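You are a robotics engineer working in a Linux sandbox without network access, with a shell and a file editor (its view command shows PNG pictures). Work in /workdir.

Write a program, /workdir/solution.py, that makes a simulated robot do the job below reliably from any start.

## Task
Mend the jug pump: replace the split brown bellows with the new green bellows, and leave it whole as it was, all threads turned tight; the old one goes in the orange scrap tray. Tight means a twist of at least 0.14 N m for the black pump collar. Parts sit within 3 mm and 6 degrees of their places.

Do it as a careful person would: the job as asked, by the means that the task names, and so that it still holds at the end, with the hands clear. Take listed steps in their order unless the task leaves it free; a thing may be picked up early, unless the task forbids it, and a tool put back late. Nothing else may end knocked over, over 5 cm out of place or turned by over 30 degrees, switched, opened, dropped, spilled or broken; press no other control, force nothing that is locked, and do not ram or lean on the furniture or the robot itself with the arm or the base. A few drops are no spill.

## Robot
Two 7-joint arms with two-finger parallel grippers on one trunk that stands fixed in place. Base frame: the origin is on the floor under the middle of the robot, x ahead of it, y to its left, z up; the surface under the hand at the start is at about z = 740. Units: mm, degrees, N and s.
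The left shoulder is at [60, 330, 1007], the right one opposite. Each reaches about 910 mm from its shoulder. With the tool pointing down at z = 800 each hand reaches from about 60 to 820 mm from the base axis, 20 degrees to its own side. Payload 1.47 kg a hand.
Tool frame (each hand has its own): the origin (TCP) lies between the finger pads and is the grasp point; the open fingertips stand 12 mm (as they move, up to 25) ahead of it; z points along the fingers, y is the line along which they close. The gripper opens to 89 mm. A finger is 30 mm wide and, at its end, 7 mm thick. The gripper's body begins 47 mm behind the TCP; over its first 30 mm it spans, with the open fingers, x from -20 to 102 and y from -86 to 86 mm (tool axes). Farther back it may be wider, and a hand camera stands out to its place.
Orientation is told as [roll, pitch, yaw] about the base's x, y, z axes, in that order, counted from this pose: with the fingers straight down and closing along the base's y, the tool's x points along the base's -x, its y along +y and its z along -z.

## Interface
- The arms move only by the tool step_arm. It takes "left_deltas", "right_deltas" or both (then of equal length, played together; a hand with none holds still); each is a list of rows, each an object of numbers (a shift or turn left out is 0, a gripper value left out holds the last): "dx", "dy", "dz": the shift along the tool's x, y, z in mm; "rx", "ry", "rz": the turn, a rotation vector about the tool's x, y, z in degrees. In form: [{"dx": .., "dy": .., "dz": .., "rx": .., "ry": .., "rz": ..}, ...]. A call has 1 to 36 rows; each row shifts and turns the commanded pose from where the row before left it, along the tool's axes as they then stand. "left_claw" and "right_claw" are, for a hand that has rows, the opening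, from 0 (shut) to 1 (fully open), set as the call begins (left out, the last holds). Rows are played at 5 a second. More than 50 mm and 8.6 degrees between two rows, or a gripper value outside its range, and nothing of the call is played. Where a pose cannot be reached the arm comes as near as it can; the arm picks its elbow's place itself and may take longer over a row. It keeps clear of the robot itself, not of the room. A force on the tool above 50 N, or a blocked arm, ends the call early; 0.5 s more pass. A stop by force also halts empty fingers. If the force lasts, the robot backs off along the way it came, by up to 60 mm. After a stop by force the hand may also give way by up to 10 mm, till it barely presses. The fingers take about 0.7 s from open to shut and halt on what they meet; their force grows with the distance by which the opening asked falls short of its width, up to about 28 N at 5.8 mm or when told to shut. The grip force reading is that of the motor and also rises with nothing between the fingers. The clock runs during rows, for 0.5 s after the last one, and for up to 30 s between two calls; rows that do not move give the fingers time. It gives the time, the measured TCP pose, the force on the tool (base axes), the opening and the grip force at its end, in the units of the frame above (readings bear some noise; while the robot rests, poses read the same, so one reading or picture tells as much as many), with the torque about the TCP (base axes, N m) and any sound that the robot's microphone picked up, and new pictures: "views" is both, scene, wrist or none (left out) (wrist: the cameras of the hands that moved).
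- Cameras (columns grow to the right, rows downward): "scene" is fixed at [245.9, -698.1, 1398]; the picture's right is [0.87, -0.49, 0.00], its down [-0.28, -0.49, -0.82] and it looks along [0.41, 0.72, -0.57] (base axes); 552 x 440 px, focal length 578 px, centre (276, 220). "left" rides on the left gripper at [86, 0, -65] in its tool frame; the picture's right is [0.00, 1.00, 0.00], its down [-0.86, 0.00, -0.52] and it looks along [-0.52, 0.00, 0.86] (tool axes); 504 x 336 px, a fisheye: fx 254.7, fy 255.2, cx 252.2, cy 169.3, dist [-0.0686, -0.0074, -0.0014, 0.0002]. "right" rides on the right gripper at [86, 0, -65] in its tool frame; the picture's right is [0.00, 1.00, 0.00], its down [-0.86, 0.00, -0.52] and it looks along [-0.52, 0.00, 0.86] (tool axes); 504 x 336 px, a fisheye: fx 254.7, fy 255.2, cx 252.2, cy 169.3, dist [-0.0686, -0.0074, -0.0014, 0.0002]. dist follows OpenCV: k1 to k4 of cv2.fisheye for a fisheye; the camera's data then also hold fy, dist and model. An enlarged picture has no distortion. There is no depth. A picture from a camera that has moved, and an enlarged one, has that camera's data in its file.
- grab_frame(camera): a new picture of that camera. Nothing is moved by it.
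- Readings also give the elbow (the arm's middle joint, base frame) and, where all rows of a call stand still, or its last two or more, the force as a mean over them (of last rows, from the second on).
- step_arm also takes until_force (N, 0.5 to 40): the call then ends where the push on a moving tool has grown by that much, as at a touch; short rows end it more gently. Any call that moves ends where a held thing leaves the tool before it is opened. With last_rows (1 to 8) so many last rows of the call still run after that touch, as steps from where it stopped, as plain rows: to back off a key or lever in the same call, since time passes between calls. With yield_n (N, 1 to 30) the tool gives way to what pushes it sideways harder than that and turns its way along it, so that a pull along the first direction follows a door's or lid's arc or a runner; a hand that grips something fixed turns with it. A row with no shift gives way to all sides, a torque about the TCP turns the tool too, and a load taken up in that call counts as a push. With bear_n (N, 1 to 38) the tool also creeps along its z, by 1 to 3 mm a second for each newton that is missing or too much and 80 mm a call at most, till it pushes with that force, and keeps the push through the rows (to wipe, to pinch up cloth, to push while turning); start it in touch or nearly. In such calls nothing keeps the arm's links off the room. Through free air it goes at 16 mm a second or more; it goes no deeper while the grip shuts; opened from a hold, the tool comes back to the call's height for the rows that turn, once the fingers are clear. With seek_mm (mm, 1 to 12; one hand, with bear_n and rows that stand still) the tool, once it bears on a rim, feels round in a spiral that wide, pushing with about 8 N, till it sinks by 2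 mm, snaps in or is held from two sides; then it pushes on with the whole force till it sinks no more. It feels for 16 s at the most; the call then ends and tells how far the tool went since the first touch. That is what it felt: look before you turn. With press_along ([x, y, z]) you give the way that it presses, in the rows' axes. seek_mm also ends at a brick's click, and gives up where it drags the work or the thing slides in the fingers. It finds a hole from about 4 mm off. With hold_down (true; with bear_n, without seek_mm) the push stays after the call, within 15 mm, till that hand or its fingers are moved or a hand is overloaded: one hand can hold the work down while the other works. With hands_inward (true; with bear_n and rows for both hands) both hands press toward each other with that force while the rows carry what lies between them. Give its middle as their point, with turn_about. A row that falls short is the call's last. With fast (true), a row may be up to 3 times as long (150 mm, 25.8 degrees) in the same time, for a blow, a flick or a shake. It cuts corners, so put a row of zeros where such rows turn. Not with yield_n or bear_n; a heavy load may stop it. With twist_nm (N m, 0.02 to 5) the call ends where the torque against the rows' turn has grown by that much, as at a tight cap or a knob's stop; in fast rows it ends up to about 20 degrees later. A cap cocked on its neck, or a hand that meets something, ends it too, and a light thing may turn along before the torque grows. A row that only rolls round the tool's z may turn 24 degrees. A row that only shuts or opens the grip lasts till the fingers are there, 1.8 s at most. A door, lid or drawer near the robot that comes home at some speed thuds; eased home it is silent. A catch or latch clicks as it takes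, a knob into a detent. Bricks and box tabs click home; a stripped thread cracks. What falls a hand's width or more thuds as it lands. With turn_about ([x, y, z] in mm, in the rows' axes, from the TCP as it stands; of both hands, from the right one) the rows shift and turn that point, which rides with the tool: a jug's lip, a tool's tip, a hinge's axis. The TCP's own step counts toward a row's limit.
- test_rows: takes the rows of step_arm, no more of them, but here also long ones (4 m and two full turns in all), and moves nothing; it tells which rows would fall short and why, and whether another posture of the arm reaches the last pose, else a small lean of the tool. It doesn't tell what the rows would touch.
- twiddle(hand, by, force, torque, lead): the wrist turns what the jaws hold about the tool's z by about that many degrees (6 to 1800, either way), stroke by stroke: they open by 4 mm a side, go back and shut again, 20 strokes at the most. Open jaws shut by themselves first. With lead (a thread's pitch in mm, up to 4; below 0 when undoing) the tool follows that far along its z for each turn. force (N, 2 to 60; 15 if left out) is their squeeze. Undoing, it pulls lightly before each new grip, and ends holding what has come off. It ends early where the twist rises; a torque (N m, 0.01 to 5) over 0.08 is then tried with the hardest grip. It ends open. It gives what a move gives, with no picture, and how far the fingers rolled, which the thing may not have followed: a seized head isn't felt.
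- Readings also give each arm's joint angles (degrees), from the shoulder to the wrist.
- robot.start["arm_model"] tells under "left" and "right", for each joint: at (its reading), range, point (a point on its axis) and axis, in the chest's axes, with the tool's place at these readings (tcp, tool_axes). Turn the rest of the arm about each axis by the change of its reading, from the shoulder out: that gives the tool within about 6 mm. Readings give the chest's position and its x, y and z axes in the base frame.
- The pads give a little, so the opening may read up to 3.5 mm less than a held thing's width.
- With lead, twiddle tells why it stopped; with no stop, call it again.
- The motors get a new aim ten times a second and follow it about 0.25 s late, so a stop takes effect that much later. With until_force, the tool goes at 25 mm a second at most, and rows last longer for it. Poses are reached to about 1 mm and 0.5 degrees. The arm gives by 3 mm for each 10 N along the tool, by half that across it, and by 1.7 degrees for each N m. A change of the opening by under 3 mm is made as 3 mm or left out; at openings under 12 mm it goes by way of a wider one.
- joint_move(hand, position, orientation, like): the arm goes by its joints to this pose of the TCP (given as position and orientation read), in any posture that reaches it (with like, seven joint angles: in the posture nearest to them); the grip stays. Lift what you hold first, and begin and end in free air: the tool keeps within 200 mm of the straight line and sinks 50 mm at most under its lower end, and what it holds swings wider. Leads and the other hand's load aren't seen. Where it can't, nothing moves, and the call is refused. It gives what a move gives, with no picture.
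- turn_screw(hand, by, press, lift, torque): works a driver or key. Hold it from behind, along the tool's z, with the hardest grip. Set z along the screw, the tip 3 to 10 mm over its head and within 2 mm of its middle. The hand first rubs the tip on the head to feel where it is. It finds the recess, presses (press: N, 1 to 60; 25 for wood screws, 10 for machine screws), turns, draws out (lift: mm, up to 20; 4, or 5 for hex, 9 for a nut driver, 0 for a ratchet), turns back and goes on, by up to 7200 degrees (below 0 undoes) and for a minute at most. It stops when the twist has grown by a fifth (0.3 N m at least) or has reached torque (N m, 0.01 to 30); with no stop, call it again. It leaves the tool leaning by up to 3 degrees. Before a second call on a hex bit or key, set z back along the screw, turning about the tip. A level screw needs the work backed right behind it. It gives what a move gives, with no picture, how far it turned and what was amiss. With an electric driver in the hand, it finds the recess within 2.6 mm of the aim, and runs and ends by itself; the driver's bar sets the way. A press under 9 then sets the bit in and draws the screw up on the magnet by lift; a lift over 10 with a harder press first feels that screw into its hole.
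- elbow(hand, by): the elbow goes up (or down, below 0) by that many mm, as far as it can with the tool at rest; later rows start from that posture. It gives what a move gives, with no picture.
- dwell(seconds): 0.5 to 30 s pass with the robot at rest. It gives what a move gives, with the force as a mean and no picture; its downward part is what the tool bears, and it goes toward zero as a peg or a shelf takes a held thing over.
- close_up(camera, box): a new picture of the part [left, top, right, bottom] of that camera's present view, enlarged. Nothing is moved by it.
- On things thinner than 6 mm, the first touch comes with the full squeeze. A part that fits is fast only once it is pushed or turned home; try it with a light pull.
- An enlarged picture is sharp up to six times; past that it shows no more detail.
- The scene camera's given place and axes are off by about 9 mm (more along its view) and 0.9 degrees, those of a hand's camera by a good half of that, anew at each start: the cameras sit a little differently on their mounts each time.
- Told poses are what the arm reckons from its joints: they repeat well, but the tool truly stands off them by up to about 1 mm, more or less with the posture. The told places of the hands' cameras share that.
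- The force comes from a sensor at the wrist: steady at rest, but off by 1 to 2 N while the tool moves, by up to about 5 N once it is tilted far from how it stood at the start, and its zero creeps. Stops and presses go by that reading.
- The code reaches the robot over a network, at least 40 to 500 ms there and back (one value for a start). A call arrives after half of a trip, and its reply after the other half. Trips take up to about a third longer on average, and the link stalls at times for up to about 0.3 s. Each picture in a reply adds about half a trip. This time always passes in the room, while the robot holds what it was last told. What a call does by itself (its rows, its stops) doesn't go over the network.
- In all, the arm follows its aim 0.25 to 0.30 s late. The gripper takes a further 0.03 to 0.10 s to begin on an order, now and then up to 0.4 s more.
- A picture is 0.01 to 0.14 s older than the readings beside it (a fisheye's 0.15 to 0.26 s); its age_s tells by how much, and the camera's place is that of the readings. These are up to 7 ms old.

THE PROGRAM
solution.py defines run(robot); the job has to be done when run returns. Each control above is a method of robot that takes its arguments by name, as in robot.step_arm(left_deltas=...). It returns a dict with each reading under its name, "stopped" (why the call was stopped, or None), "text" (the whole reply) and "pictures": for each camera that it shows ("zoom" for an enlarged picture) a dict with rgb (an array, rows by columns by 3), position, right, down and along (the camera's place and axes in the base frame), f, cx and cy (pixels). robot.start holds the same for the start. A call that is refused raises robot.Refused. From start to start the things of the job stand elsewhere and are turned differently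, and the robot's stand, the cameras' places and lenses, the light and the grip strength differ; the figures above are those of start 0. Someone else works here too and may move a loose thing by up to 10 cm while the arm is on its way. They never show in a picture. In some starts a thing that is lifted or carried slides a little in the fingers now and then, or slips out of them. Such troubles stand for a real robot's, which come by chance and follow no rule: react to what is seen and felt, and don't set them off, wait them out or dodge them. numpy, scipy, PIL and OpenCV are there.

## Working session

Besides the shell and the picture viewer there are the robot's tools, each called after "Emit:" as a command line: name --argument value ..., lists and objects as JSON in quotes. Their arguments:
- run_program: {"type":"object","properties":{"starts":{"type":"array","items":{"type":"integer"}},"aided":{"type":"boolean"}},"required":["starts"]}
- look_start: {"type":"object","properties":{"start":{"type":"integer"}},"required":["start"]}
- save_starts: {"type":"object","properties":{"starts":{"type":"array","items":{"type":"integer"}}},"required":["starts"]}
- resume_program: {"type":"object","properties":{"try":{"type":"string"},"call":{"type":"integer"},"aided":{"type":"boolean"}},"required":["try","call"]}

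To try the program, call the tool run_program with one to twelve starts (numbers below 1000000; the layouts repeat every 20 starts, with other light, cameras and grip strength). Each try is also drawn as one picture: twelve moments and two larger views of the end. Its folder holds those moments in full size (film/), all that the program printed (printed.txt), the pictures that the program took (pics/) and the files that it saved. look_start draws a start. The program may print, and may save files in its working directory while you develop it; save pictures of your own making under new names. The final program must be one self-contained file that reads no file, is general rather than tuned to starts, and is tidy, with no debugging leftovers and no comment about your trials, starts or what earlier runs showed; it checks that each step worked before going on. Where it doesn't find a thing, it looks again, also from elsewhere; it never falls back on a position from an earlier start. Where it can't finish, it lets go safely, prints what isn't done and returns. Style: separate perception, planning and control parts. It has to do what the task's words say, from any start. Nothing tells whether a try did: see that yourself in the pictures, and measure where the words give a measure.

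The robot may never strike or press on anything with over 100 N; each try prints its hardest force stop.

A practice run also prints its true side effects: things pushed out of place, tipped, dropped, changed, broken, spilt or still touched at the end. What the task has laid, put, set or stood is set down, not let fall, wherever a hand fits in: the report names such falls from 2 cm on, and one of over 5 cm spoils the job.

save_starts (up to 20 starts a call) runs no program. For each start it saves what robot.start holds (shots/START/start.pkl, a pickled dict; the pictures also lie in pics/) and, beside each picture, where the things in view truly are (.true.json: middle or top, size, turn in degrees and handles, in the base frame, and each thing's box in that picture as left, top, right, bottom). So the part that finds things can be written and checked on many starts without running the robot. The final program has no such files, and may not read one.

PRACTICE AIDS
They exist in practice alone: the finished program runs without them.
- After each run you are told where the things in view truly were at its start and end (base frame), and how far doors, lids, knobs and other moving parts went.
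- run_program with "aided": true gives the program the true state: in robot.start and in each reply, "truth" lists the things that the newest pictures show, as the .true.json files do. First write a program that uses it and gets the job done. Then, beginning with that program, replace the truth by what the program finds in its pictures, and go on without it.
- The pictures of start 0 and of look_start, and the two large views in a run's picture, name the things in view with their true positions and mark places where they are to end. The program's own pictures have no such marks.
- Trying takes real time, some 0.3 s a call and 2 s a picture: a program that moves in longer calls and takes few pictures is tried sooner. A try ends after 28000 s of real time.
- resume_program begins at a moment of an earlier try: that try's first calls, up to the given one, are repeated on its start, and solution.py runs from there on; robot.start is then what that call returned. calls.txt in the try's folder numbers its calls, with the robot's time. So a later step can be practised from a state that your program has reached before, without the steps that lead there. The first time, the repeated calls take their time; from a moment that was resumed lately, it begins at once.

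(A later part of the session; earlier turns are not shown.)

```bash
cd /workdir && cat dev/hook.py dev/hook_fault.py dev/off.py; ls runs/021_start10 | head -20; grep -n "" runs/021_start10/log.txt | wc -l
```

```text
# ---------------- DEV HOOK ----------------
import pickle as _pk, time as _time, builtins as _b
_LOG = open('log.txt', 'w')
def print(*a):
    _b.print(*a, file=_LOG, flush=True)
    if not str(a[0]).startswith((' ', '>')): _b.print(*a)
np.set_printoptions(precision=1, suppress=True, linewidth=200)
_N = [0]; _T = {}; _CALLS=[0]
_KEY = {'black pump collar': COLLAR, 'blue pump head': HEAD, 'new green bellows': NEW, 'split brown bellows': OLD}
def _truth(readings):
    T = {}
    for t in readings.get('truth') or []:
        if 'centre' in t: T[t['name']] = t
    return T
def _pump(T):
    b = T.get('white pump body')
    return None if b is None else np.array(b['centre'], float) - heading(b['yaw'] + 90) * 29
def _f(v): return '[' + ' '.join('%.1f' % x for x in np.ravel(v)) + ']'
_view = Cell.view
def view(self, hand):
    v = _view(self, hand); _N[0] += 1
    _T.clear(); _T.update(_truth(self.readings))
    _pk.dump(dict(picture=v.picture, axes=v.tool_axes, mount=v.mount, gains=hand.gains, blockers=v.blockers, truth=dict(_T), hand=hand.name,
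                  pose=tuple(hand.pose), part=hand.part and hand.part.name, held=hand.part and tuple(hand.held), width=hand.width,
                  fitted={p.name: s for p, s in self.layout.fitted.items()}, pump=self.layout.pump and tuple(self.layout.pump),
                  board=self.layout.board and tuple(self.layout.board), tray=self.layout.tray and tuple(self.layout.tray),
                  loose={p.name: tuple(q) for p, q in self.layout.loose.items()}), open('v%03d.pkl' % _N[0], 'wb'))
    return v
Cell.view = view
_look = Cell.look
def look(self, hand, *a, **k):
    t0 = _time.process_time(); v = _look(self, hand, *a, **k); L = self.layout
    o = ['  look', _N[0], 'c%d' % _CALLS[0], hand.name[0], _f(hand.point), '%.0f/%.0f' % (hand.pose.side, hand.pose.lean)]
    P = _pump(_T)
    if 'pump' in self.seen: o += ['pump', _f(L.pump.foot[:2] - (0 if P is None else P[:2]))]
    for name, part in _KEY.items():
        t = _T.get(name); c = np.array(t['centre']) if t else 0
        if part in self.seen and part in L.loose: o += [part.name[:3], _f(L.loose[part].middle(part) - c), '%.0f' % L.loose[part].tilt]
        if part is hand.part:
            w = hand.held.carried(hand.pose); o += ['HELD', part.name[:3], _f(hand.held.foot), 'tilt %.1f' % w.tilt]
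            if t: o += ['err', _f((w.middle(part) - c) @ hand.axes), 'true tilt', t['tilt']]
    print(*o, '%.1fs' % (_time.process_time() - t0))
    return v
Cell.look = look
_study = Cell.study_pump
def study(self, hand):
    _study(self, hand); P = _pump(_T)
    print(' studied', hand.name, 'mount', np.round(hand.mount, 2).tolist(), 'pump', _f(self.layout.pump.foot), self.layout.pump.facing,
          '' if P is None else 'true %s %s' % (_f(P), _T['white pump body']['yaw'] + 90))
Cell.study_pump = study
_play = Hand.play
def play(self, rows, **k):
    r = _play(self, rows, **k); _CALLS[0] += 1
    ex = [l for l in self.readings['text'].split('\n') if l and not l.startswith(('left_', 'right_', 'time', 'chest', 'stopped', 'picture'))]
    ex = [l for l in ex if 'joints allow' not in l]
    if r or any(w in self.readings['text'] for w in ('thud', 'crack', 'click', 'short', 'reach', 'sound')):
        print('   c%d' % _CALLS[0], self.name[0], _f(self.point), 'F', _f(self.reading('wrist_force')), 'Tz', self.twist, 'w', self.width, (self.readings['stopped'] or '').replace('the force on the tool changed by as much as was asked','TOUCH').replace('the torque grew by the amount asked','TWIST').split('; the commanded')[0][:150], '|', ' / '.join(ex)[:200])
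    return r
Hand.play = play
_swing = Hand.swing
def swing(self, postures, goal):
    _swing(self, postures, goal); _CALLS[0] += len(postures)
Hand.swing = swing

def _wrap(cls, name, after=None):
    f = getattr(cls, name)
    def g(self, *a, **k):
        cell = self if isinstance(self, Cell) else self.cell
        print('>', name, *[getattr(x, 'name', x) for x in a if not isinstance(x, (Pose, Placed, float, View))], 'c%d' % _CALLS[0], 't', cell.readings['time'])
        r = f(self, *a, **k)
        if after: after(self, cell, *a)
        return r
    setattr(cls, name, g)
def _held(self, cell):
    h = self.holder; print('  holder', h.name, 'side %.0f' % h.hold.side, 'facing %.0f' % cell.layout.pump.facing, 'q', _f(h.joints), 'w', h.width)
for c, n in ((Porter, 'take'), (Porter, 'examine'), (Porter, 'put'), (Fitter, 'unscrew'), (Fitter, 'screw_tight'), (Fitter, 'turn_pump'), (Cell, 'search')): _wrap(c, n)
_wrap(Fitter, 'hold_pump', _held)
_turn = Fitter.turn
def turn(self, hand, side, strain, **k):
    r = _turn(self, hand, side, strain, **k)
    print('   turn %.1f seat %.2f z %.1f Tz %.2f Fz %.1f' % (hand.aim.side, self.layout.fitted[COLLAR], hand.point[2] - 771.5, hand.twist, hand.lift), r, 'holder z', self.holder.point[2]); return r
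Fitter.turn = turn
_conf = Cell.confirm
def confirm(self, thing, view):
    r = _conf(self, thing, view)
    if thing in self.layout.fitted and r: print('   fitted', thing.name, _f(r.foot - self.layout.seat(thing)))
    return r
Cell.confirm = confirm
_po = Cell.pick_out
def pick_out(self, part, view):
    r = _po(self, part, view); t = _T.get({p: k for k, p in _KEY.items()}[part])
    w = self.layout.whereabouts(part) if r else None
    print('   pick_out v%d' % _N[0], part.name, r and (self.layout.place_of(part), _f(w.middle(part)), _f(w.axis)), 'true', t and (t['centre'], t['tilt'])); return r
Cell.pick_out = pick_out

# ---------------- DEV FAULTS ----------------
_PUMPS = {0: (583, -64), 1: (366, 48), 2: (409, -18), 3: (404, -41), 4: (473, 68), 5: (354, -28), 6: (382, 50), 7: (357, 21), 8: (420, -78), 9: (332, -150),
          10: (542, 59), 11: (415, 88), 12: (378, 155), 13: (430, 150), 14: (408, 124), 15: (307, 62), 16: (341, 19), 17: (378, 108), 18: (361, -126), 19: (427, -163)}
_FAULTS = __FAULTS__
_DONE = []
_follow = Cell.follow
def follow(self, hand, goal):
    if hand.part and self.layout.pump:
        if not _DONE: _DONE.append(min(_PUMPS, key=lambda k: apart(_PUMPS[k], self.studied)))
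        to = 'pump' if apart(goal.point, self.layout.pump.foot) < 45 else 'away'
        for fault in _FAULTS.get(_DONE[0], ()):
            if fault not in _DONE and fault[:2] == (hand.part.name[:3], to):
                _DONE.append(fault)
                way = self.planner.route(hand.aim, goal, hand.bulk_at, self.others(hand))
                hand.go(way[0]); hand.go(way[0].toward(way[1], fault[2]))
                print('FAULT', fault, _f(hand.point))
                hand.play([STILL], **{f'{hand.name}_claw': 0.9}); hand.shut(); hand.check_load()
    _follow(self, hand, goal)
Cell.follow = follow
import pickle,json,time,sys,glob
exec(''.join(open(f'/workdir/dev/src/{n}.py').read() for n in ('00_head','20_perception','30_planning')))
np.set_printoptions(precision=1,suppress=True,linewidth=170)
PARTS={p.name:p for p in (COLLAR,HEAD,OLD,NEW)}
def load(run,n,mount=None):
    d=pickle.load(open((glob.glob(f'/workdir/runs/{run}/v%03d.pkl'%n)+glob.glob(f'/workdir/runs/{run}*/v%03d.pkl'%n))[0],'rb'))
    v=View(d['picture'],d['axes'],d['mount'] if mount is None else mount,d['gains'],d['blockers'])
    L=Layout(d['board'] and Flat(*d['board']),d['tray'] and Flat(*d['tray']),d['pump'] and Flat(*d['pump']),{PARTS[k]:s for k,s in d['fitted'].items()},{PARTS[k]:Placed(*s) for k,s in d['loose'].items()})
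    return v,L,d
def draw(view,solids,placed,mag=4,half=None,reach=3,hidden=None):
    im=np.ascontiguousarray(np.clip(view.rgb*255*1.2,0,255).astype('u1')[...,::-1])
    im=cv2.resize(im,None,fx=mag,fy=mag,interpolation=cv2.INTER_CUBIC)
    ax=axes_along(placed.axis); pts,nor,edges,tried=find_edges(view,solids,placed.foot,ax,reach,hidden)
    f=lambda p: tuple(int(round((v+.5)*mag-.5)) for v in np.clip(p,-9,999))
    allp=[]
    for s in solids:
        if s.colour:
            P=view.project(s.rim((view.position-placed.foot)@ax)[:,:3]@ax.T+placed.foot); allp.append(P)
            for p in P: cv2.circle(im,f(p),0,(255,0,255),-1)
    for p in view.project(pts@ax.T+placed.foot) if len(pts) else []: cv2.circle(im,f(p),1,(0,0,255),-1)
    for p in edges: cv2.circle(im,f(p),1,(0,255,255),-1)
    P=np.vstack(allp); c=(P.min(0)+P.max(0))/2*mag; h=int((half or (P.max(0)-P.min(0)).max()/2+12)*mag)
    im=cv2.copyMakeBorder(im,h,h,h,h,cv2.BORDER_CONSTANT); x,y=np.clip(c,0,np.array(im.shape[1::-1])-2*h).astype(int)
    return im[y:y+2*h,x:x+2*h]
def sheet(ims,name,ncol=3,size=520):
    ims=[cv2.resize(i,(size,size),interpolation=cv2.INTER_AREA) for i in ims]
    while len(ims)%ncol: ims.append(np.zeros_like(ims[0]))
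    cv2.imwrite(f'/workdir/pics/{name}.png',np.vstack([np.hstack(ims[i:i+ncol]) for i in range(0,len(ims),ncol)]))
calls.txt
film
film.png
log.txt
pics
printed.txt
solution.py
v001.pkl
v002.pkl
v003.pkl
v004.pkl
v005.pkl
v006.pkl
v007.pkl
v008.pkl
v009.pkl
v010.pkl
v011.pkl
v012.pkl
v013.pkl
233
```

```bash
cd /workdir && sed -n 135,233p runs/021_start10/log.txt | cut -c1-330
```

```text
  look 47 c425 r [404.1 -178.2 827.9] 64/-0 col [0.5 -1.3 -0.0] 0 0.1s
> take head pump c425 t 678.8
> examine head c425 t 678.8
  look 48 c429 r [488.4 5.3 907.3] -84/0 pump [0.0 -0.8] 0.3s
> search head c429 t 686.8
   pick_out v48 head ('board', '[486.3 7.8 767.0]', '[-0.0 0.0 -1.0]') true ([487.0, 7.0, 767.0], 175)
  look 49 c433 r [479.2 8.8 839.3] -1/50 pump [-0.5 -0.5] col [-1.3 2.6 -0.0] 0 hea [-0.6 -1.2 0.0] 180 old [-0.6 0.1 -0.0] 0 0.2s
Setback: the fingers didn't get hold of the head.
> take head pump c443 t 714.7
> examine head c443 t 714.7
  look 50 c447 r [485.8 6.5 852.1] -120/0 pump [-0.2 -1.6] hea [0.7 1.4 -1.0] 180 old [-0.4 -1.4 -0.0] 0 0.2s
> search head c447 t 723.4
   pick_out v50 head ('board', '[487.7 8.4 767.0]', '[-0.0 0.0 -1.0]') true ([487.0, 7.0, 768.0], 177)
  look 51 c451 r [481.7 9.0 839.3] -2/50 pump [0.0 -0.4] col [-0.9 2.2 -0.0] 0 hea [0.1 -1.1 -1.0] 180 old [-0.4 -0.4 -0.0] 0 0.2s
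Setback: the fingers didn't get hold of the head.
> take head pump c461 t 752.5
> examine head c461 t 752.5
  look 52 c464 r [487.2 6.3 902.2] 27/0 pump [0.2 -1.7] hea [-0.0 1.5 -1.0] 180 old [-0.9 -1.8 0.0] 0 0.2s
> search head c464 t 757.5
   pick_out v52 head ('board', '[480.3 5.3 767.0]', '[0.0 -0.0 1.0]') true ([486.0, 7.0, 768.0], 177)
  look 53 c466 r [480.6 5.4 838.5] 78/-0 pump [-0.1 -0.9] col [-2.4 -1.8 -0.0] 0 old [-1.0 -2.4 -0.0] 0 0.3s
> search head c466 t 761.9
   pick_out v53 head ('board', '[486.0 4.1 767.0]', '[0.0 0.0 -1.0]') true ([486.0, 7.0, 768.0], 177)
> take head pump c466 t 761.9
> examine head c466 t 761.9
  look 54 c468 r [486.2 4.0 901.8] 12/0 pump [0.3 -1.2] hea [-1.4 -1.4 -1.0] 180 old [-1.0 -1.8 0.0] 0 0.2s
> search head c468 t 766.8
   pick_out v54 head ('board', '[484.5 5.6 767.0]', '[0.0 0.0 -1.0]') true ([486.0, 7.0, 768.0], 177)
  look 55 c471 r [477.5 6.2 838.7] -2/50 pump [-0.2 -0.4] col [-1.0 2.7 -0.0] 0 hea [-0.1 -1.3 -1.0] 180 old [-1.3 -0.4 -0.0] 0 0.2s
Setback: the fingers didn't get hold of the head.
> take head pump c481 t 791.5
> examine head c481 t 791.5
  look 56 c485 r [485.8 6.5 851.7] -121/-0 pump [-0.5 -1.4] hea [1.3 1.5 -1.0] 180 old [-0.2 -0.6 -0.0] 0 0.2s
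> search head c485 t 800.2
   pick_out v56 head ('board', '[488.0 11.0 771.3]', '[1.0 0.0 -0.2]') true ([485.0, 7.0, 768.0], 176)
  look 57 c490 r [475.9 10.2 837.8] 183/-20 hea [4.9 -0.3 3.4] 95 old [1.1 -1.6 0.0] 0 0.3s
> take head pump c490 t 815.6
> examine head c490 t 815.6
  look 58 c494 r [489.8 6.6 906.4] 76/-0 pump [-0.0 -1.0] old [-0.2 -1.3 -0.0] 0 0.3s
> search head c494 t 823.2
   pick_out v58 head ('board', '[485.3 4.5 767.0]', '[-0.0 0.0 -1.0]') true ([485.0, 7.0, 768.0], 176)
  look 59 c497 r [479.1 4.9 839.0] -2/50 pump [-0.2 -0.0] col [-1.1 2.0 -0.0] 0 hea [0.5 -1.0 -1.0] 180 old [-0.3 0.1 -0.0] 0 0.2s
Setback: the fingers didn't get hold of the head.
> take head pump c507 t 850.5
> examine head c507 t 850.5
  look 60 c511 r [485.0 6.8 852.0] -118/0 pump [-0.1 -1.1] hea [0.2 0.8 -1.0] 180 old [-0.4 -1.0 -0.0] 0 0.2s
> search head c511 t 858.9
   pick_out v60 head ('board', '[487.8 8.5 771.4]', '[1.0 0.1 -0.2]') true ([486.0, 5.0, 768.0], 177)
  look 61 c516 r [476.0 7.4 838.7] 184/-20 old [1.4 -2.2 0.0] 0 0.3s
> search head c516 t 873.3
   pick_out v61 head ('board', '[487.0 3.7 768.6]', '[-1.0 -0.2 -0.0]') true ([486.0, 5.0, 768.0], 177)
> take head pump c516 t 873.3
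> examine head c516 t 873.3
  look 62 c521 r [486.9 4.2 904.1] -106/-0 pump [-0.5 -0.6] old [0.5 0.2 -0.0] 0 0.4s
> search head c521 t 887.2
   pick_out v62 head ('board', '[485.4 5.8 767.0]', '[0.0 0.0 -1.0]') true ([486.0, 5.0, 768.0], 177)
  look 63 c525 r [479.3 6.0 838.7] -1/50 pump [0.0 1.0] col [-0.7 4.4 0.0] 0 hea [-0.4 -0.0 -1.0] 180 old [-0.4 1.4 -0.0] 0 0.2s
> put right pump c531 t 910.8
   c534 r [393.4 182.1 817.5] F [1.2 -3.6 21.5] Tz -0.02 w 48.8  | heard: thud
Setback: the right hand didn't get through.
   c535 r [389.0 179.2 903.8] F [-0.5 0.0 -1.0] Tz 0.04 w 48.8  | heard: thud
> put right pump c537 t 926.0
   c538 r [389.3 178.4 804.1] F [-0.8 1.0 1.5] Tz 0.06 w 48.0 stopped in row 4 (right hand): the held thing left the tool | 
Setback: the right hand didn't get through.
> put right pump c541 t 932.7
  look 64 c543 r [387.6 179.0 805.3] 176/-40 HELD hea [9.6 -0.0 0.6] tilt 90.0 err [15.0 1.8 14.0] true tilt 93 0.0s
   c546 r [390.9 179.2 797.4] F [-0.5 -0.2 -0.7] Tz 0.06 w 47.6 stopped in row 3 (right hand): TOUCH | 
   c550 r [388.3 180.2 796.4] F [-0.5 -0.3 0.1] Tz 0.05 w 47.6 stopped in row 4 (right hand): TOUCH | 
   c554 r [386.2 179.9 795.3] F [-0.4 -0.4 0.3] Tz 0.06 w 47.6 stopped in row 4 (right hand): TOUCH | 
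   c558 r [388.2 180.6 786.2] F [-0.1 0.1 0.2] Tz 0.03 w 47.6 stopped in row 7 (right hand): TOUCH | 
  look 65 c562 r [387.3 180.5 856.8] 176/-40 0.2s
> search head c562 t 959.2
   pick_out v65 head ('board', '[424.1 167.0 767.0]', '[-0.0 -0.0 -1.0]') true ([421.0, 168.0, 767.0], 175)
> take head pump c562 t 959.2
> examine head c562 t 959.2
   c564 r [394.0 178.3 1091.8] F [-0.2 -0.1 0.4] Tz 0.06 w 88.9  | right hand out of reach, approached as far as the arm can: row 7 (row 7: the arm is stretched; short by 1.0 mm and 6.0 degrees)
Setback: the right hand didn't get through.
> take head pump c568 t 969.0
> examine head c568 t 969.0
   c569 r [412.0 170.6 1092.8] F [-0.2 0.1 0.1] Tz 0.01 w 88.9  | right hand out of reach, approached as far as the arm can: row 15 (row 15: joint 3, 7 at its end (1 is at the shoulder); short by 1.0 mm and 3.0 degrees)
Setback: the right hand didn't get through.
> take head pump c575 t 982.2
> examine head c575 t 982.2
   c576 r [443.6 210.0 958.3] F [-0.4 -0.5 -0.2] Tz 0.02 w 88.9  | right hand out of reach, approached as far as the arm can: row 1 (row 1: joint 3, 7 at its end (1 is at the shoulder); short by 13.0 mm and 7.0 degrees)
Setback: the right hand didn't get through.
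> take head pump c581 t 989.9
> examine head c581 t 989.9
   c582 r [442.4 210.4 997.4] F [-0.3 -0.2 -0.5] Tz 0.02 w 88.9  | right hand out of reach, approached as far as the arm can: row 1 (row 1: joint 3, 7 at its end (1 is at the shoulder); short by 15.0 mm and 6.0 degrees)
Setback: the right hand didn't get through.
> take head pump c587 t 996.5
> examine head c587 t 996.5
   c588 r [441.3 209.4 998.3] F [-0.1 -0.2 0.0] Tz 0.02 w 88.9  | right hand out of reach, approached as far as the arm can: row 1 (row 1: joint 3, 7 at its end (1 is at the shoulder); short by 15.0 mm and 6.0 degrees)
Setback: the right hand didn't get through.
> take head pump c593 t 1002.9
> examine head c593 t 1002.9
   c594 r [439.9 210.4 997.8] F [-0.6 -0.1 0.0] Tz 0.01 w 88.9  | right hand out of reach, approached as far as the arm can: row 1 (row 1: joint 3, 7 at its end (1 is at the shoulder); short by 15.0 mm and 6.0 degrees)
Setback: the right hand didn't get through.
Stopped, as it has been tried too often. Not done: bring the head to the pump; bring the collar to the pump; screw the collar tight.
   c600 r [438.3 207.6 1000.0] F [-0.2 -0.4 -0.1] Tz 0.02 w 88.9  | right hand out of reach, approached as far as the arm can: row 1 (row 1: joint 3, 7 at its end (1 is at the shoulder); short by 33.0 mm and 7.0 degrees)
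```

```bash
cd /workdir && grep -n "" runs/021_start10/calls.txt | sed -n '545,570p' | cut -c1-260; ls runs/021_start10/film; sed -n 60,135p runs/021_start10/log.txt | cut -c1-260
```

```text
545:545 938.4 s step_arm
546:546 939.6 s step_arm
547:547 940.6 s step_arm
548:548 941.5 s step_arm
549:549 942.6 s step_arm
550:550 944.2 s step_arm
551:551 945.1 s step_arm
552:552 946.1 s step_arm
553:553 947.2 s step_arm
554:554 948.8 s step_arm
555:555 949.7 s step_arm
556:556 950.7 s step_arm
557:557 951.8 s step_arm
558:558 953.9 s step_arm
559:559 955.2 s step_arm
560:560 956.8 s step_arm
561:561 958.1 s step_arm
562:562 959.2 s step_arm
563:563 962.3 s step_arm
564:564 964.4 s step_arm
565:565 965.6 s step_arm
566:566 966.7 s step_arm
567:567 967.9 s step_arm
568:568 969.0 s step_arm
569:569 973.1 s step_arm
570:570 975.8 s step_arm
00_0s.png
01_38s.png
02_75s.png
03_124s.png
04_175s.png
05_247s.png
06_342s.png
07_476s.png
08_622s.png
09_770s.png
10_903s.png
11_1010s.png
  look 28 c221 r [596.7 -176.7 832.7] 156/0 col [-0.0 -1.0 0.0] 0 old [1.6 0.7 -0.0] 0 0.1s
> put right pump c227 t 394.0
FAULT ('col', 'pump', 0.6) [586.9 -45.7 961.8]
   c230 r [586.4 -44.6 961.7] F [-0.2 -0.1 0.0] Tz 0.01 w 80.0  | heard: thud
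Setback: the collar slipped out of the fingers.
> search collar c236 t 408.3
   pick_out v29 collar ('board', '[643.6 -61.8 767.7]', '[1.0 0.0 0.0]') true ([656.0, -57.0, 755.0], 169)
> take collar pump c238 t 411.0
> examine collar c238 t 411.0
  look 30 c240 r [644.0 -62.2 853.4] 93/0 pump [1.1 -0.2] old [-0.5 -0.5 0.0] 0 0.3s
> search collar c240 t 415.8
   pick_out v30 collar ('board', '[656.2 -60.0 750.0]', '[0.0 0.0 1.0]') true ([656.0, -57.0, 755.0], 169)
  look 31 c242 r [656.2 -60.5 823.4] 164/-0 pump [2.1 1.3] col [2.7 -2.3 -5.0] 0 0.1s
> put right pump c248 t 431.6
  look 32 c252 r [582.9 43.9 955.2] 159/-0 pump [0.6 -1.0] HELD col [3.9 -0.0 23.7] tilt 11.2 err [-1.6 -0.9 -0.3] true tilt 169 old [-0.7 -1.1 -0.0] 0 0.2s
   fitted head [0.4 0.2 -0.0]
> put right pump c252 t 437.6
  look 33 c256 r [579.7 42.7 948.6] 159/-12 pump [0.6 -0.4] HELD col [3.9 -0.0 23.7] tilt 0.1 err [-2.1 -1.0 -0.2] true tilt 178 old [-0.6 -0.5 -0.0] 0 0.2s
   fitted head [0.9 -0.1 0.0]
   c259 r [541.3 59.1 891.6] F [0.2 0.2 0.9] Tz 0.02 w 57.7 stopped in row 19 (right hand): TOUCH | 
   c263 r [543.4 58.1 891.6] F [-0.1 -0.2 0.4] Tz 0.03 w 57.7 stopped in row 4 (right hand): TOUCH | 
   c267 r [541.2 57.8 891.8] F [0.2 0.0 0.6] Tz 0.02 w 57.7 stopped in row 3 (right hand): TOUCH | 
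   c271 r [542.2 59.1 891.4] F [0.0 -0.3 0.5] Tz 0.03 w 57.7 stopped in row 4 (right hand): TOUCH | 
   c275 r [541.4 56.9 891.5] F [0.1 -0.3 0.2] Tz 0.02 w 57.7 stopped in row 3 (right hand): TOUCH | 
   c279 r [541.8 59.9 891.6] F [-0.1 -0.5 0.6] Tz 0.03 w 57.7 stopped in row 4 (right hand): TOUCH | 
   c283 r [542.4 56.9 891.7] F [-0.2 0.0 0.2] Tz 0.02 w 57.7 stopped in row 4 (right hand): TOUCH | 
Setback: the collar didn't come to rest.
> put right pump c287 t 481.4
  look 34 c290 r [402.4 174.6 797.2] 156/-12 HELD col [3.9 -0.0 23.7] tilt 0.0 err [-1.6 -0.2 -0.9] true tilt 178 0.1s
   c293 r [403.1 174.3 773.6] F [-0.3 -0.3 1.1] Tz 0.03 w 57.3 stopped in row 8 (right hand): TOUCH | 
  look 35 c297 r [402.7 174.4 828.0] 156/-12 pump [-0.0 -2.8] col [1.6 -0.8 0.0] 0 0.1s
> take collar pump c297 t 496.1
  look 36 c299 r [403.3 174.8 832.0] 56/0 pump [-0.5 -3.4] col [0.6 -1.3 -0.0] 0 0.1s
> put right pump c305 t 511.4
  look 37 c309 r [520.6 20.6 948.3] 59/0 pump [0.1 -1.2] HELD col [0.1 -0.0 21.9] tilt 0.1 err [-1.3 0.4 0.6] true tilt 179 old [-0.5 -2.3 0.0] 0 0.2s
   fitted head [-0.1 -0.7 0.0]
   c312 r [543.3 56.9 888.0] F [0.0 -0.1 0.5] Tz 0.02 w 58.1 stopped in row 19 (right hand): TOUCH | 
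   c316 r [544.9 56.7 887.8] F [-0.1 -0.1 0.3] Tz 0.02 w 58.1 stopped in row 4 (right hand): TOUCH | 
   c320 r [542.2 57.1 888.1] F [0.0 -0.3 0.4] Tz 0.01 w 58.1 stopped in row 3 (right hand): TOUCH | 
   c324 r [543.9 58.4 888.0] F [-0.1 -0.1 0.5] Tz 0.01 w 58.1 stopped in row 4 (right hand): TOUCH | 
   c328 r [543.3 55.5 887.9] F [0.1 -0.1 0.2] Tz 0.02 w 58.1 stopped in row 3 (right hand): TOUCH | 
   c332 r [542.5 58.7 887.6] F [-0.2 0.0 0.1] Tz 0.01 w 58.1 stopped in row 4 (right hand): TOUCH | 
   c336 r [543.4 55.3 888.1] F [0.0 -0.1 0.2] Tz 0.02 w 58.1 stopped in row 3 (right hand): TOUCH | 
Setback: the collar didn't come to rest.
> put right pump c340 t 557.3
  look 38 c343 r [403.0 173.7 794.7] 55/0 pump [-0.4 -3.4] HELD col [0.1 -0.0 21.9] tilt 0.1 err [-0.9 0.7 0.2] true tilt 179 0.1s
   c346 r [402.6 174.6 770.0] F [0.0 -0.4 -0.1] Tz 0.01 w 58.1 stopped in row 7 (right hand): TOUCH | 
  look 39 c350 r [403.3 174.3 827.8] 55/0 pump [-0.3 -2.7] col [0.6 -1.1 -0.0] 0 0.1s
> take collar pump c350 t 572.0
  look 40 c352 r [402.9 175.5 831.4] 56/-0 pump [-0.8 -3.7] col [0.1 -2.1 -0.0] 0 0.1s
> put right pump c358 t 584.8
  look 41 c362 r [521.3 21.5 948.9] 59/0 pump [-0.0 -0.9] HELD col [-0.6 0.0 22.7] tilt 0.0 err [-2.1 0.2 -0.2] true tilt 180 old [-0.5 -1.5 0.0] 0 0.2s
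   fitted head [1.8 -2.0 0.0]
   c365 r [543.0 58.4 888.5] F [0.3 0.1 0.6] Tz 0.02 w 58.1 stopped in row 19 (right hand): TOUCH | 
   c369 r [545.7 58.0 888.5] F [-0.4 0.1 0.8] Tz 0.02 w 58.1 stopped in row 4 (right hand): TOUCH | 
   c373 r [542.1 57.6 887.9] F [-0.3 0.1 -0.4] Tz 0.02 w 58.1 stopped in row 3 (right hand): TOUCH | 
   c377 r [544.6 59.1 888.0] F [0.2 0.3 0.6] Tz 0.01 w 58.1 stopped in row 3 (right hand): TOUCH | 
   c381 r [543.1 56.8 892.1] F [-0.5 0.1 0.4] Tz 0.01 w 58.1 stopped in row 2 (right hand): TOUCH | 
   c385 r [542.2 59.5 887.8] F [-0.2 -0.1 -0.2] Tz 0.02 w 58.1 stopped in row 5 (right hand): TOUCH | 
   c389 r [544.5 56.6 888.0] F [-0.2 0.2 0.5] Tz 0.01 w 58.1 stopped in row 4 (right hand): TOUCH | 
Setback: the collar didn't come to rest.
> put right pump c393 t 630.4
  look 42 c396 r [402.9 174.2 795.5] 56/0 pump [-0.3 -3.9] HELD col [-0.6 0.0 22.7] tilt 0.1 err [-2.1 0.9 1.2] true tilt 180 0.1s
   c399 r [403.8 175.2 772.7] F [-0.3 0.1 0.4] Tz 0.03 w 58.1 stopped in row 8 (right hand): TOUCH | 
  look 43 c403 r [403.3 174.4 828.3] 56/0 pump [-0.6 -3.5] col [0.2 -2.2 -3.0] 0 0.1s
> take collar pump c403 t 645.1
  look 44 c405 r [404.0 173.8 831.4] 56/0 pump [-0.7 -3.4] col [0.2 -2.2 -3.0] 0 0.1s
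> put right pump c411 t 656.4
   c413 r [522.8 20.7 961.9] F [-0.3 -0.3 -0.3] Tz 0.02 w 58.1  | heard: thud
  look 45 c415 r [522.1 21.6 950.4] 59/-0 pump [0.1 -0.8] HELD col [-0.2 0.0 21.1] tilt 0.1 err [-1.9 -0.0 -0.3] true tilt 179 old [-0.4 -1.1 0.0] 0 0.2s
> search head c415 t 662.8
   pick_out v45 head ('board', '[488.8 4.5 772.1]', '[-0.8 -0.6 -0.0]') true ([487.0, 7.0, 767.0], 175)
> put right board c415 t 662.8
  look 46 c418 r [403.3 -177.5 794.5] 64/-1 HELD col [-0.2 0.0 21.1] tilt 0.4 err [-2.0 0.0 0.6] true tilt 179 0.2s
   c421 r [403.4 -179.1 769.9] F [0.1 -0.8 0.6] Tz 0.01 w 58.1 stopped in row 7 (right hand): TOUCH | 
  look 47 c425 r [404.1 -178.2 827.9] 64/-0 col [0.5 -1.3 -0.0] 0 0.1s
```

```bash
cd /workdir && grep -n -B8 -A14 "Setback" runs/021_start3/log.txt | cut -c1-230 | head -90
```

```text
21-   turn 43.0 seat 106.00 z 106.0 Tz -0.01 Fz 0.3 False holder z 812.0
22-   turn 43.0 seat 106.75 z 107.3 Tz -0.02 Fz -0.2 False holder z 812.0
23-   turn 43.0 seat 107.50 z 107.9 Tz 0.00 Fz 0.3 False holder z 812.0
24-   turn 43.0 seat 108.25 z 108.5 Tz -0.04 Fz -0.2 False holder z 812.0
25-   turn 43.0 seat 109.00 z 109.8 Tz 0.01 Fz 0.2 False holder z 812.5
26-   turn 43.0 seat 109.75 z 109.9 Tz -0.01 Fz 0.1 False holder z 812.0
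27-> put right board c119 t 219.7
28-   c122 r [542.5 -42.3 801.9] F [-0.2 -0.5 0.3] Tz 0.0 w 0.0 stopped in row 6 (right hand): the held thing left the tool | heard: thud
29:Setback: the collar slipped out of the fingers.
30-> search collar c135 t 252.9
31-   pick_out v14 collar ('board', '[282.9 -99.7 768.8]', '[-1.0 -0.0 0.1]') true ([545.0, -39.0, 758.0], 0)
32-> take head board c137 t 259.5
33-  look 15 c139 r [401.8 -41.4 952.4] 41/0 pump [-0.8 0.1] new [-0.1 -1.2 0.0] 0 0.1s
34-   fitted head [-0.6 -1.1 -0.0]
35-> put right board c145 t 277.4
36-FAULT ('hea', 'away', 0.5) [473.9 -41.7 953.6]
37-   c148 r [474.2 -42.6 953.3] F [-0.3 -0.2 -0.1] Tz 0.0 w 80.0  | heard: thud
38:Setback: the head slipped out of the fingers.
39-> search head c154 t 291.4
40-   pick_out v16 head ('board', '[533.2 -94.6 767.0]', '[-0.0 -0.0 1.0]') true ([530.0, -93.0, 767.0], 175)
41-> examine head c156 t 295.8
42-  look 17 c158 r [534.1 -95.4 851.7] -58/0 pump [-8.7 7.5] 0.3s
43-> search head c158 t 304.3
44-   pick_out v17 head ('board', '[527.5 -92.3 767.0]', '[0.0 0.0 -1.0]') true ([530.0, -93.0, 767.0], 175)
45-> take old bellows tray c158 t 304.3
46-  look 18 c160 r [395.5 -33.4 949.0] 42/-0 pump [-1.5 0.0] hea [-1.6 1.0 -0.0] 180 new [-0.8 -0.0 0.0] 0 0.2s
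47-   fitted old bellows [0.2 0.1 -0.0]
48-> put right tray c166 t 322.3
49-  look 19 c170 r [495.2 -162.5 869.7] 62/0 pump [-1.9 -0.3] hea [-2.1 -1.6 0.0] 180 HELD old [-0.6 -0.0 66.8] tilt 0.1 err [0.3 -0.1 0.1] true tilt 0 0.3s
50-   c173 r [493.2 -166.2 818.7] F [-0.3 -0.6 0.7] Tz -0.01 w 37.6 stopped in row 17 (right hand): TOUCH | 
51-  look 20 c177 r [492.4 -165.9 876.0] 61/0 pump [-1.5 -0.4] hea [-2.1 -1.8 0.0] 180 old [-0.6 0.4 -0.0] 0 0.2s
52-> take new bellows pump c177 t 341.5
```

```bash
cd /workdir && grep -n -A30 "FAULT" runs/021_start11/log.txt | cut -c1-270 | head -40; echo; grep -n -A14 "FAULT" runs/021_start12/log.txt | cut -c1-230 | head -24; echo;  grep -n -A22 "FAULT" runs/021_start13/log.txt | cut -c1-230 | head -30
```

```text
50:FAULT ('new', 'pump', 0.9) [394.3 128.4 954.7]
51-Setback: the new bellows slipped out of the fingers.
52-> search new bellows c210 t 337.2
53-   pick_out v25 new bellows ('board', '[406.7 242.3 764.0]', '[-1.0 -0.1 -0.1]') true ([401.0, 242.0, 767.0], 90)
54-> take new bellows pump c212 t 342.0
55-> examine new bellows c212 t 342.0
56-  look 26 c214 l [406.3 241.2 849.7] -85/-0 col [-0.6 0.1 -0.0] 0 hea [0.6 0.1 -1.0] 0 new [0.1 0.8 -1.8] 91 0.2s
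57-> search new bellows c214 t 346.3
58-   pick_out v26 new bellows ('board', '[401.1 242.8 765.2]', '[-1.0 -0.1 -0.0]') true ([401.0, 242.0, 767.0], 90)
59-> take collar board c214 t 346.3
60-  look 27 c216 l [327.7 202.3 832.2] 15/-0 pump [-0.6 -1.6] col [-0.5 -0.3 0.0] 0 hea [0.5 -0.4 -1.0] 0 new [0.1 -0.4 -1.0] 89 0.2s
61-> put left board c222 t 360.4
62-  look 28 c226 l [330.1 153.1 796.6] 7/0 pump [-0.1 -1.3] HELD col [0.5 -0.0 24.1] tilt 0.0 err [-0.4 -0.2 0.5] true tilt 0 new [0.8 -0.1 -0.7] 90 0.2s
63-   c229 l [329.7 152.6 771.7] F [-0.6 0.7 1.2] Tz -0.03 w 57.1 stopped in row 8 (left hand): TOUCH | 
64-  look 29 c233 l [329.4 153.3 827.3] 7/0 pump [-0.2 -1.0] col [0.4 -0.1 0.0] 0 hea [0.9 -0.3 -1.0] 0 new [0.7 0.2 -0.8] 89 0.2s
65-> take new bellows pump c233 t 374.3
66-> examine new bellows c233 t 374.3
67-  look 30 c235 l [401.7 242.4 850.8] -81/0 col [-0.4 0.3 0.0] 0 hea [0.4 0.5 -1.0] 0 new [0.1 0.5 -0.0] 90 0.2s
68-> search new bellows c235 t 378.8
69-   pick_out v30 new bellows ('board', '[401.1 242.5 767.0]', '[-1.0 -0.1 -0.0]') true ([401.0, 242.0, 767.0], 90)
70-> take head board c235 t 378.8
71-  look 31 c237 l [420.2 288.9 837.6] 73/-0 pump [-1.2 -1.0] col [-1.2 -0.6 -0.0] 0 hea [-0.3 -0.5 -1.0] 0 new [-0.7 -0.5 0.1] 91 0.2s
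72-> put left board c243 t 394.9
73-  look 32 c247 l [495.0 293.1 802.2] 75/0 pump [-2.9 -2.6] HELD hea [-0.4 0.0 30.0] tilt 0.2 err [-0.2 -0.0 1.8] true tilt 0 new [-0.9 0.2 0.1] 91 0.2s
74-   c250 l [495.8 292.7 777.8] F [0.0 0.2 0.6] Tz -0.02 w 45.1 stopped in row 8 (left hand): TOUCH | 
75-  look 33 c254 l [495.1 292.4 846.0] 75/1 pump [-1.5 -1.0] col [-1.3 0.6 -0.0] 0 hea [0.8 -0.0 -1.0] 0 new [-0.8 0.1 -0.6] 90 0.2s
76-> take new bellows pump c254 t 409.0
77-> examine new bellows c254 t 409.0
78-  look 34 c256 l [400.0 241.9 851.1] -82/0 col [-0.2 0.2 0.0] 0 hea [1.4 -0.4 -1.0] 0 new [0.0 1.1 -2.4] 90 0.2s
79-> search new bellows c256 t 415.1
80-   pick_out v34 new bellows ('board', '[401.0 243.1 764.6]', '[-1.0 -0.1 -0.0]') true ([401.0, 242.0, 767.0], 90)

42:FAULT ('old', 'away', 0.15) [394.3 132.5 960.2]
43-Setback: the old bellows slipped out of the fingers.
44-> search old bellows c176 t 281.7
45-   pick_out v20 old bellows ('board', '[410.8 111.6 765.6]', '[0.7 0.7 -0.1]') true ([409.0, 109.0, 767.0], 90)
46-> take old bellows tray c178 t 286.3
47-> examine old bellows c178 t 286.3
48-  look 21 c180 l [411.2 112.0 900.0] -45/0 pump [0.4 0.6] hea [1.3 -0.9 -1.0] 0 new [0.3 -0.7 -0.0] 0 old [0.6 0.9 -1.4] 88 0.2s
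49-> search old bellows c180 t 291.3
50-   pick_out v21 old bellows ('board', '[409.6 109.9 765.6]', '[0.6 0.8 0.0]') true ([409.0, 109.0, 767.0], 90)
51-> search old bellows c180 t 291.3
52-   pick_out v22 old bellows ('board', '[409.0 110.9 766.3]', '[-0.7 -0.7 -0.0]') true ([409.0, 109.0, 767.0], 90)
53-Setback: no hand has room to take the old bellows.
54-> take old bellows tray c186 t 301.5
55-> examine old bellows c186 t 301.5
56-  look 23 c188 l [408.9 110.7 901.5] -42/0 pump [0.5 0.5] hea [1.4 -1.0 -1.0] 0 new [0.5 -0.8 -0.0] 0 old [0.3 0.4 -2.0] 92 0.2s

34:FAULT ('hea', 'away', 0.1) [428.3 121.6 953.2]
35-   c147 l [428.3 121.8 953.2] F [-0.2 0.4 0.5] Tz 0.0 w 79.5  | heard: thud
36-Setback: the head slipped out of the fingers.
37-> search head c153 t 280.5
38-   pick_out v17 head ('board', '[466.4 68.0 772.1]', '[-0.7 0.7 0.0]') true ([463.0, 64.0, 771.0], 94)
39-> take old bellows tray c155 t 285.9
40-  look 18 c157 l [431.5 149.9 950.3] -26/0 pump [1.0 0.4] col [1.2 0.1 -0.0] 0 hea [0.8 3.3 2.3] 85 0.3s
41-   fitted old bellows [-0.6 -1.0 0.0]
42-> put left tray c163 t 303.9
43-  look 19 c167 l [576.8 11.8 868.8] -72/0 HELD old [0.5 -0.0 66.3] tilt 0.0 err [1.2 -0.7 -0.5] true tilt 0 0.6s
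44-   c170 l [576.3 11.2 818.5] F [-0.3 0.0 1.0] Tz 0.0 w 38.1 stopped in row 16 (left hand): TOUCH | 
45-  look 20 c174 l [576.1 10.7 876.2] -72/0 hea [-6.1 4.9 0.3] 90 old [1.4 0.5 0.0] 0 0.5s
46-> take new bellows pump c174 t 322.8
47-> examine new bellows c174 t 322.8
48-  look 21 c176 l [485.2 -66.8 852.6] -138/-0 pump [0.1 2.0] col [1.1 0.0 -0.0] 0 old [2.0 0.7 -0.0] 0 0.4s
49-> search new bellows c176 t 327.2
50-   pick_out v21 new bellows ('board', '[475.5 -53.2 780.0]', '[-0.0 -0.0 1.0]') true ([474.0, -53.0, 780.0], 0)
51-  look 22 c178 l [475.6 -53.4 874.9] -3/-0 pump [0.8 0.0] col [1.7 -0.3 -0.0] 0 new [1.9 0.3 -0.0] 0 old [1.1 0.3 0.0] 0 0.4s
52-> put left pump c184 t 343.7
53-  look 23 c188 l [391.8 154.2 954.4] -6/0 pump [1.0 0.4] col [1.4 -0.2 -0.0] 0 hea [1.5 2.8 -0.1] 94 HELD new [-1.1 0.0 66.4] tilt 0.2 err [1.0 0.6 1.0] true tilt 1 0.4s
54-   c191 l [432.6 150.5 889.3] F [-0.5 -0.3 1.2] Tz 0.0 w 37.5 stopped in row 22 (left hand): TOUCH | 
55-  look 24 c195 l [431.8 150.4 947.2] -5/1 pump [1.1 0.4] col [1.2 -0.4 -0.0] 0 hea [3.4 5.4 2.0] 88 0.1s
56-   fitted new bellows [0.9 -0.8 0.0]
```

```bash
cd /workdir && sed -n 52,200p runs/021_start3/log.txt | cut -c1-200 | head -70; echo ......; sed -n 81,96p runs/021_start11/log.txt | cut -c1-270;  echo ......; sed -n 57,70p runs/021_start13/log.txt | cut -c1-230
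```

```text
> take new bellows pump c177 t 341.5
  look 21 c180 l [442.5 113.3 874.8] -29/-0 pump [-0.9 -1.8] new [-1.4 -1.2 -0.0] 0 0.1s
> put left pump c186 t 359.9
  look 22 c189 l [367.0 -23.3 955.0] -27/0 pump [-0.6 0.3] HELD new [0.3 0.0 66.5] tilt 0.2 err [-0.6 -0.2 0.5] true tilt 1 0.3s
   c192 l [401.8 -40.5 889.5] F [0.0 0.1 1.0] Tz 0.0 w 37.6 stopped in row 22 (left hand): TOUCH | 
  look 23 c196 l [402.4 -39.7 946.4] -28/0 pump [-0.5 0.1] hea [0.0 -0.1 0.0] 180 old [0.9 1.1 0.0] 0 0.1s
   fitted new bellows [-0.2 0.1 -0.0]
> take head pump c196 t 378.8
> examine head c196 t 378.8
  look 24 c198 l [530.5 -93.2 851.4] 39/-0 pump [-1.4 0.2] hea [-1.8 -1.3 0.0] 180 old [-0.2 -0.2 -0.0] 0 0.1s
> search head c198 t 383.3
   pick_out v24 head ('board', '[528.1 -94.2 767.0]', '[-0.0 0.0 -1.0]') true ([530.0, -93.0, 767.0], 175)
  look 25 c202 l [529.9 -87.5 838.6] -102/50 pump [-2.7 0.5] hea [-1.8 -1.3 0.0] 180 old [-0.4 0.7 -0.0] 0 0.2s
> put left pump c208 t 404.2
  look 26 c212 l [530.9 125.0 803.4] 96/-40 HELD hea [9.8 -0.0 0.2] tilt 90.0 err [1.0 0.1 0.5] true tilt 86 0.2s
   c215 l [530.9 125.2 779.1] F [0.6 -0.4 1.2] Tz -0.06 w 48.4 stopped in row 8 (left hand): TOUCH | 
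  look 27 c219 l [530.8 124.9 857.0] 95/-40 0.2s
> search head c219 t 427.1
   pick_out v27 head ('board', '[536.8 74.9 767.0]', '[-0.0 -0.0 -1.0]') true ([537.0, 76.0, 767.0], 175)
> take head pump c219 t 427.1
> examine head c219 t 427.1
  look 28 c221 l [537.5 74.7 851.8] -48/0 pump [-1.5 -1.8] hea [-1.3 0.4 0.0] 180 0.1s
> search head c221 t 435.2
   pick_out v28 head ('board', '[535.7 76.5 767.0]', '[-0.0 -0.0 -1.0]') true ([537.0, 76.0, 767.0], 175)
  look 29 c223 l [531.4 81.2 838.9] -48/50 pump [-1.7 -0.7] hea [-0.3 2.1 0.0] 180 old [-0.9 -1.3 0.0] 0 0.2s
> put left pump c229 t 450.0
  look 30 c233 l [531.2 126.1 804.3] 95/-40 HELD hea [9.5 0.0 0.6] tilt 89.9 err [-1.0 -0.7 -1.4] true tilt 93 0.2s
   c236 l [531.3 126.3 779.5] F [0.2 -0.2 1.2] Tz -0.02 w 48.0 stopped in row 8 (left hand): TOUCH | 
  look 31 c240 l [531.3 125.4 856.3] 96/-40 pump [-0.9 -2.0] hea [-1.0 1.9 0.7] 97 0.1s
> take head pump c240 t 471.8
> examine head c240 t 471.8
  look 32 c242 l [528.7 113.0 856.8] 9/0 pump [-1.8 -1.6] hea [-0.6 1.1 0.7] 96 0.1s
> search head c242 t 477.4
   pick_out v32 head ('board', '[529.0 111.9 770.9]', '[0.2 -1.0 -0.1]') true ([530.0, 111.0, 771.0], 98)
  look 33 c244 l [530.4 100.2 837.5] -80/-35 hea [-0.5 1.3 -0.1] 96 0.1s
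> put left pump c250 t 494.3
  look 34 c254 l [529.4 120.5 803.9] -65/61 pump [-1.8 -1.1] HELD hea [-23.3 0.0 21.4] tilt 0.2 err [-0.4 -0.5 0.9] true tilt 1 0.2s
   c257 l [529.4 120.9 779.0] F [1.1 0.6 1.6] Tz -0.18 w 44.8 stopped in row 8 (left hand): TOUCH | 
  look 35 c261 l [528.8 120.4 845.9] -65/61 pump [-1.5 -0.5] hea [-1.2 1.1 -1.0] 0 0.2s
> take head pump c261 t 512.9
  look 36 c263 l [531.7 115.2 838.1] -24/0 pump [-1.2 -1.1] hea [-0.9 0.7 -1.0] 0 0.1s
> put left pump c269 t 528.2
  look 37 c273 l [366.4 -23.1 941.8] -27/-1 pump [-0.5 0.1] HELD hea [0.8 -0.0 29.3] tilt 0.2 err [-0.3 -0.5 0.5] true tilt 0 0.2s
   fitted new bellows [-0.2 0.2 0.0]
   c276 l [402.7 -40.6 892.3] F [0.0 -0.2 0.5] Tz 0.0 w 45.2 stopped in row 16 (left hand): TOUCH | 
  look 38 c280 l [402.7 -40.3 960.9] -28/-0 pump [-0.7 0.0] old [1.4 1.7 -0.0] 0 0.1s
   fitted head [0.2 -0.7 -0.0]
> take collar pump c280 t 548.3
> examine collar c280 t 548.3
  look 39 c283 l [282.0 -99.3 852.7] -89/-0 pump [-0.8 0.7] old [-0.2 1.9 0.0] 0 0.1s
> search collar c283 t 553.7
   pick_out v39 collar ('board', '[543.5 -37.3 758.0]', '[0.0 0.0 1.0]') true ([545.0, -39.0, 758.0], 0)
  look 40 c287 l [543.5 -37.5 831.4] -57/0 pump [-2.4 -0.4] col [-0.1 0.6 -0.0] 0 old [-0.2 -0.1 0.0] 0 0.2s
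> put left pump c293 t 573.1
  look 41 c297 l [375.0 -11.9 950.8] -48/0 pump [-0.3 0.0] HELD col [0.2 0.0 24.5] tilt 0.0 err [0.1 -0.1 -0.3] true tilt 0 0.2s
   fitted head [0.4 -0.8 -0.0]
   c300 l [402.8 -40.5 881.5] F [-0.2 0.2 0.6] Tz 0.01 w 58.0 stopped in row 22 (left hand): TOUCH | 
  look 42 c304 l [403.7 -40.3 960.6] -48/0 pump [-0.5 0.2] 0.1s
   fitted collar [0.4 -0.1 0.0]
> screw_tight c304 t 593.8
> hold_pump c304 t 593.8
  look 43 c313 l [367.4 -39.4 948.0] -2/86 pump [-1.3 -0.3] 0.1s
  look 44 c315 l [366.9 -39.6 812.4] -2/86 pump [-1.4 0.7] old [0.3 -0.4 -0.0] 0 0.1s
  holder left side -2 facing 34 q [20.9 52.1 51.8 136.5 -129.7 114.1 153.3] w 55.6
  look 45 c320 r [401.7 -39.8 945.3] 43/-0 pump [-1.0 0.3] old [-0.7 0.2 -0.0] 0 0.2s
   fitted collar [0.5 0.8 0.7]
   turn 42.0 seat 108.99 z 109.8 Tz 0.02 Fz 1.8 False holder z 812.9
   turn 41.0 seat 108.98 z 109.8 Tz 0.04 Fz 2.5 False holder z 812.9
   turn -47.0 seat 108.25 z 109.1 Tz -0.02 Fz -0.7 False holder z 813.0
   turn -47.0 seat 107.50 z 108.1 Tz 0.03 Fz 1.4 False holder z 813.0
......
  look 35 c260 r [401.8 243.7 836.5] 7/50 pump [1.0 -2.5] hea [0.6 0.4 -1.0] 0 new [-0.3 -0.2 -1.2] 90 0.2s
> put right pump c266 t 435.9
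   c268 r [406.3 228.2 1085.8] F [0.0 0.0 -0.5] Tz -0.01 w 37.2  | right hand out of reach, approached as far as the arm can: row 17 (row 17: the arm is stretched; short by 1.0 mm and 3.0 degrees)
   c269 r [405.6 233.8 1078.7] F [-0.1 0.0 -0.2] Tz 0.0 w 37.2  | right hand out of reach, approached as far as the arm can: row 1 (row 1: the arm is stretched; short by 19.0 mm and 0.0 degrees)
Setback: the right hand didn't get through.
> put right pump c271 t 446.0
   c272 r [404.9 233.0 1081.8] F [0.0 0.0 -0.4] Tz -0.01 w 37.2  | right hand out of reach, approached as far as the arm can: row 1 (row 1: the arm is stretched; short by 7.0 mm and 0.0 degrees)
   c273 r [404.6 231.1 1080.9] F [-0.1 -0.4 -0.7] Tz 0.0 w 37.2  | right hand out of reach, approached as far as the arm can: row 1 (row 1: joint 3 at its end (1 is at the shoulder); short by 1.0 mm and 4.0 degrees)
Setback: the right hand didn't get through.
> put right pump c275 t 450.2
   c277 r [403.1 229.9 1089.3] F [0.0 -0.1 -0.2] Tz -0.01 w 37.2  | right hand out of reach, approached as far as the arm can: row 1 (row 1: the arm is stretched; short by 2.0 mm and 6.0 degrees)
Setback: the right hand didn't get through.
> put right pump c279 t 455.1
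   c280 r [402.4 229.0 1088.0] F [0.3 -0.1 -0.3] Tz 0.0 w 37.2  | right hand out of reach, approached as far as the arm can: row 1 (row 1: joint 3 at its end (1 is at the shoulder); short by 1.0 mm and 5.0 degrees)
Setback: the right hand didn't get through.
> put right pump c282 t 458.4
......
> take head pump c195 t 363.7
> examine head c195 t 363.7
  look 25 c197 l [466.3 69.9 908.0] 73/0 pump [1.0 0.4] col [1.3 0.2 -0.0] 0 hea [2.3 4.5 0.4] 94 old [1.8 -0.3 0.0] 0 0.2s
> search head c197 t 368.3
   pick_out v25 head ('board', '[465.4 65.1 771.9]', '[-0.8 -0.6 -0.1]') true ([463.0, 64.0, 771.0], 94)
  look 26 c200 l [456.0 57.8 837.8] 39/50 pump [0.9 0.3] col [1.0 -0.2 0.0] 0 hea [2.2 1.1 0.8] 95 old [1.6 -0.3 0.0] 0 0.3s
> put left pump c206 t 385.3
Setback: there is no room to set the head down.
> put left pump c209 t 391.2
Setback: there is no room to set the head down.
> put left pump c212 t 397.3
Setback: there is no room to set the head down.
> put left pump c214 t 401.5
Setback: there is no room to set the head down.
```

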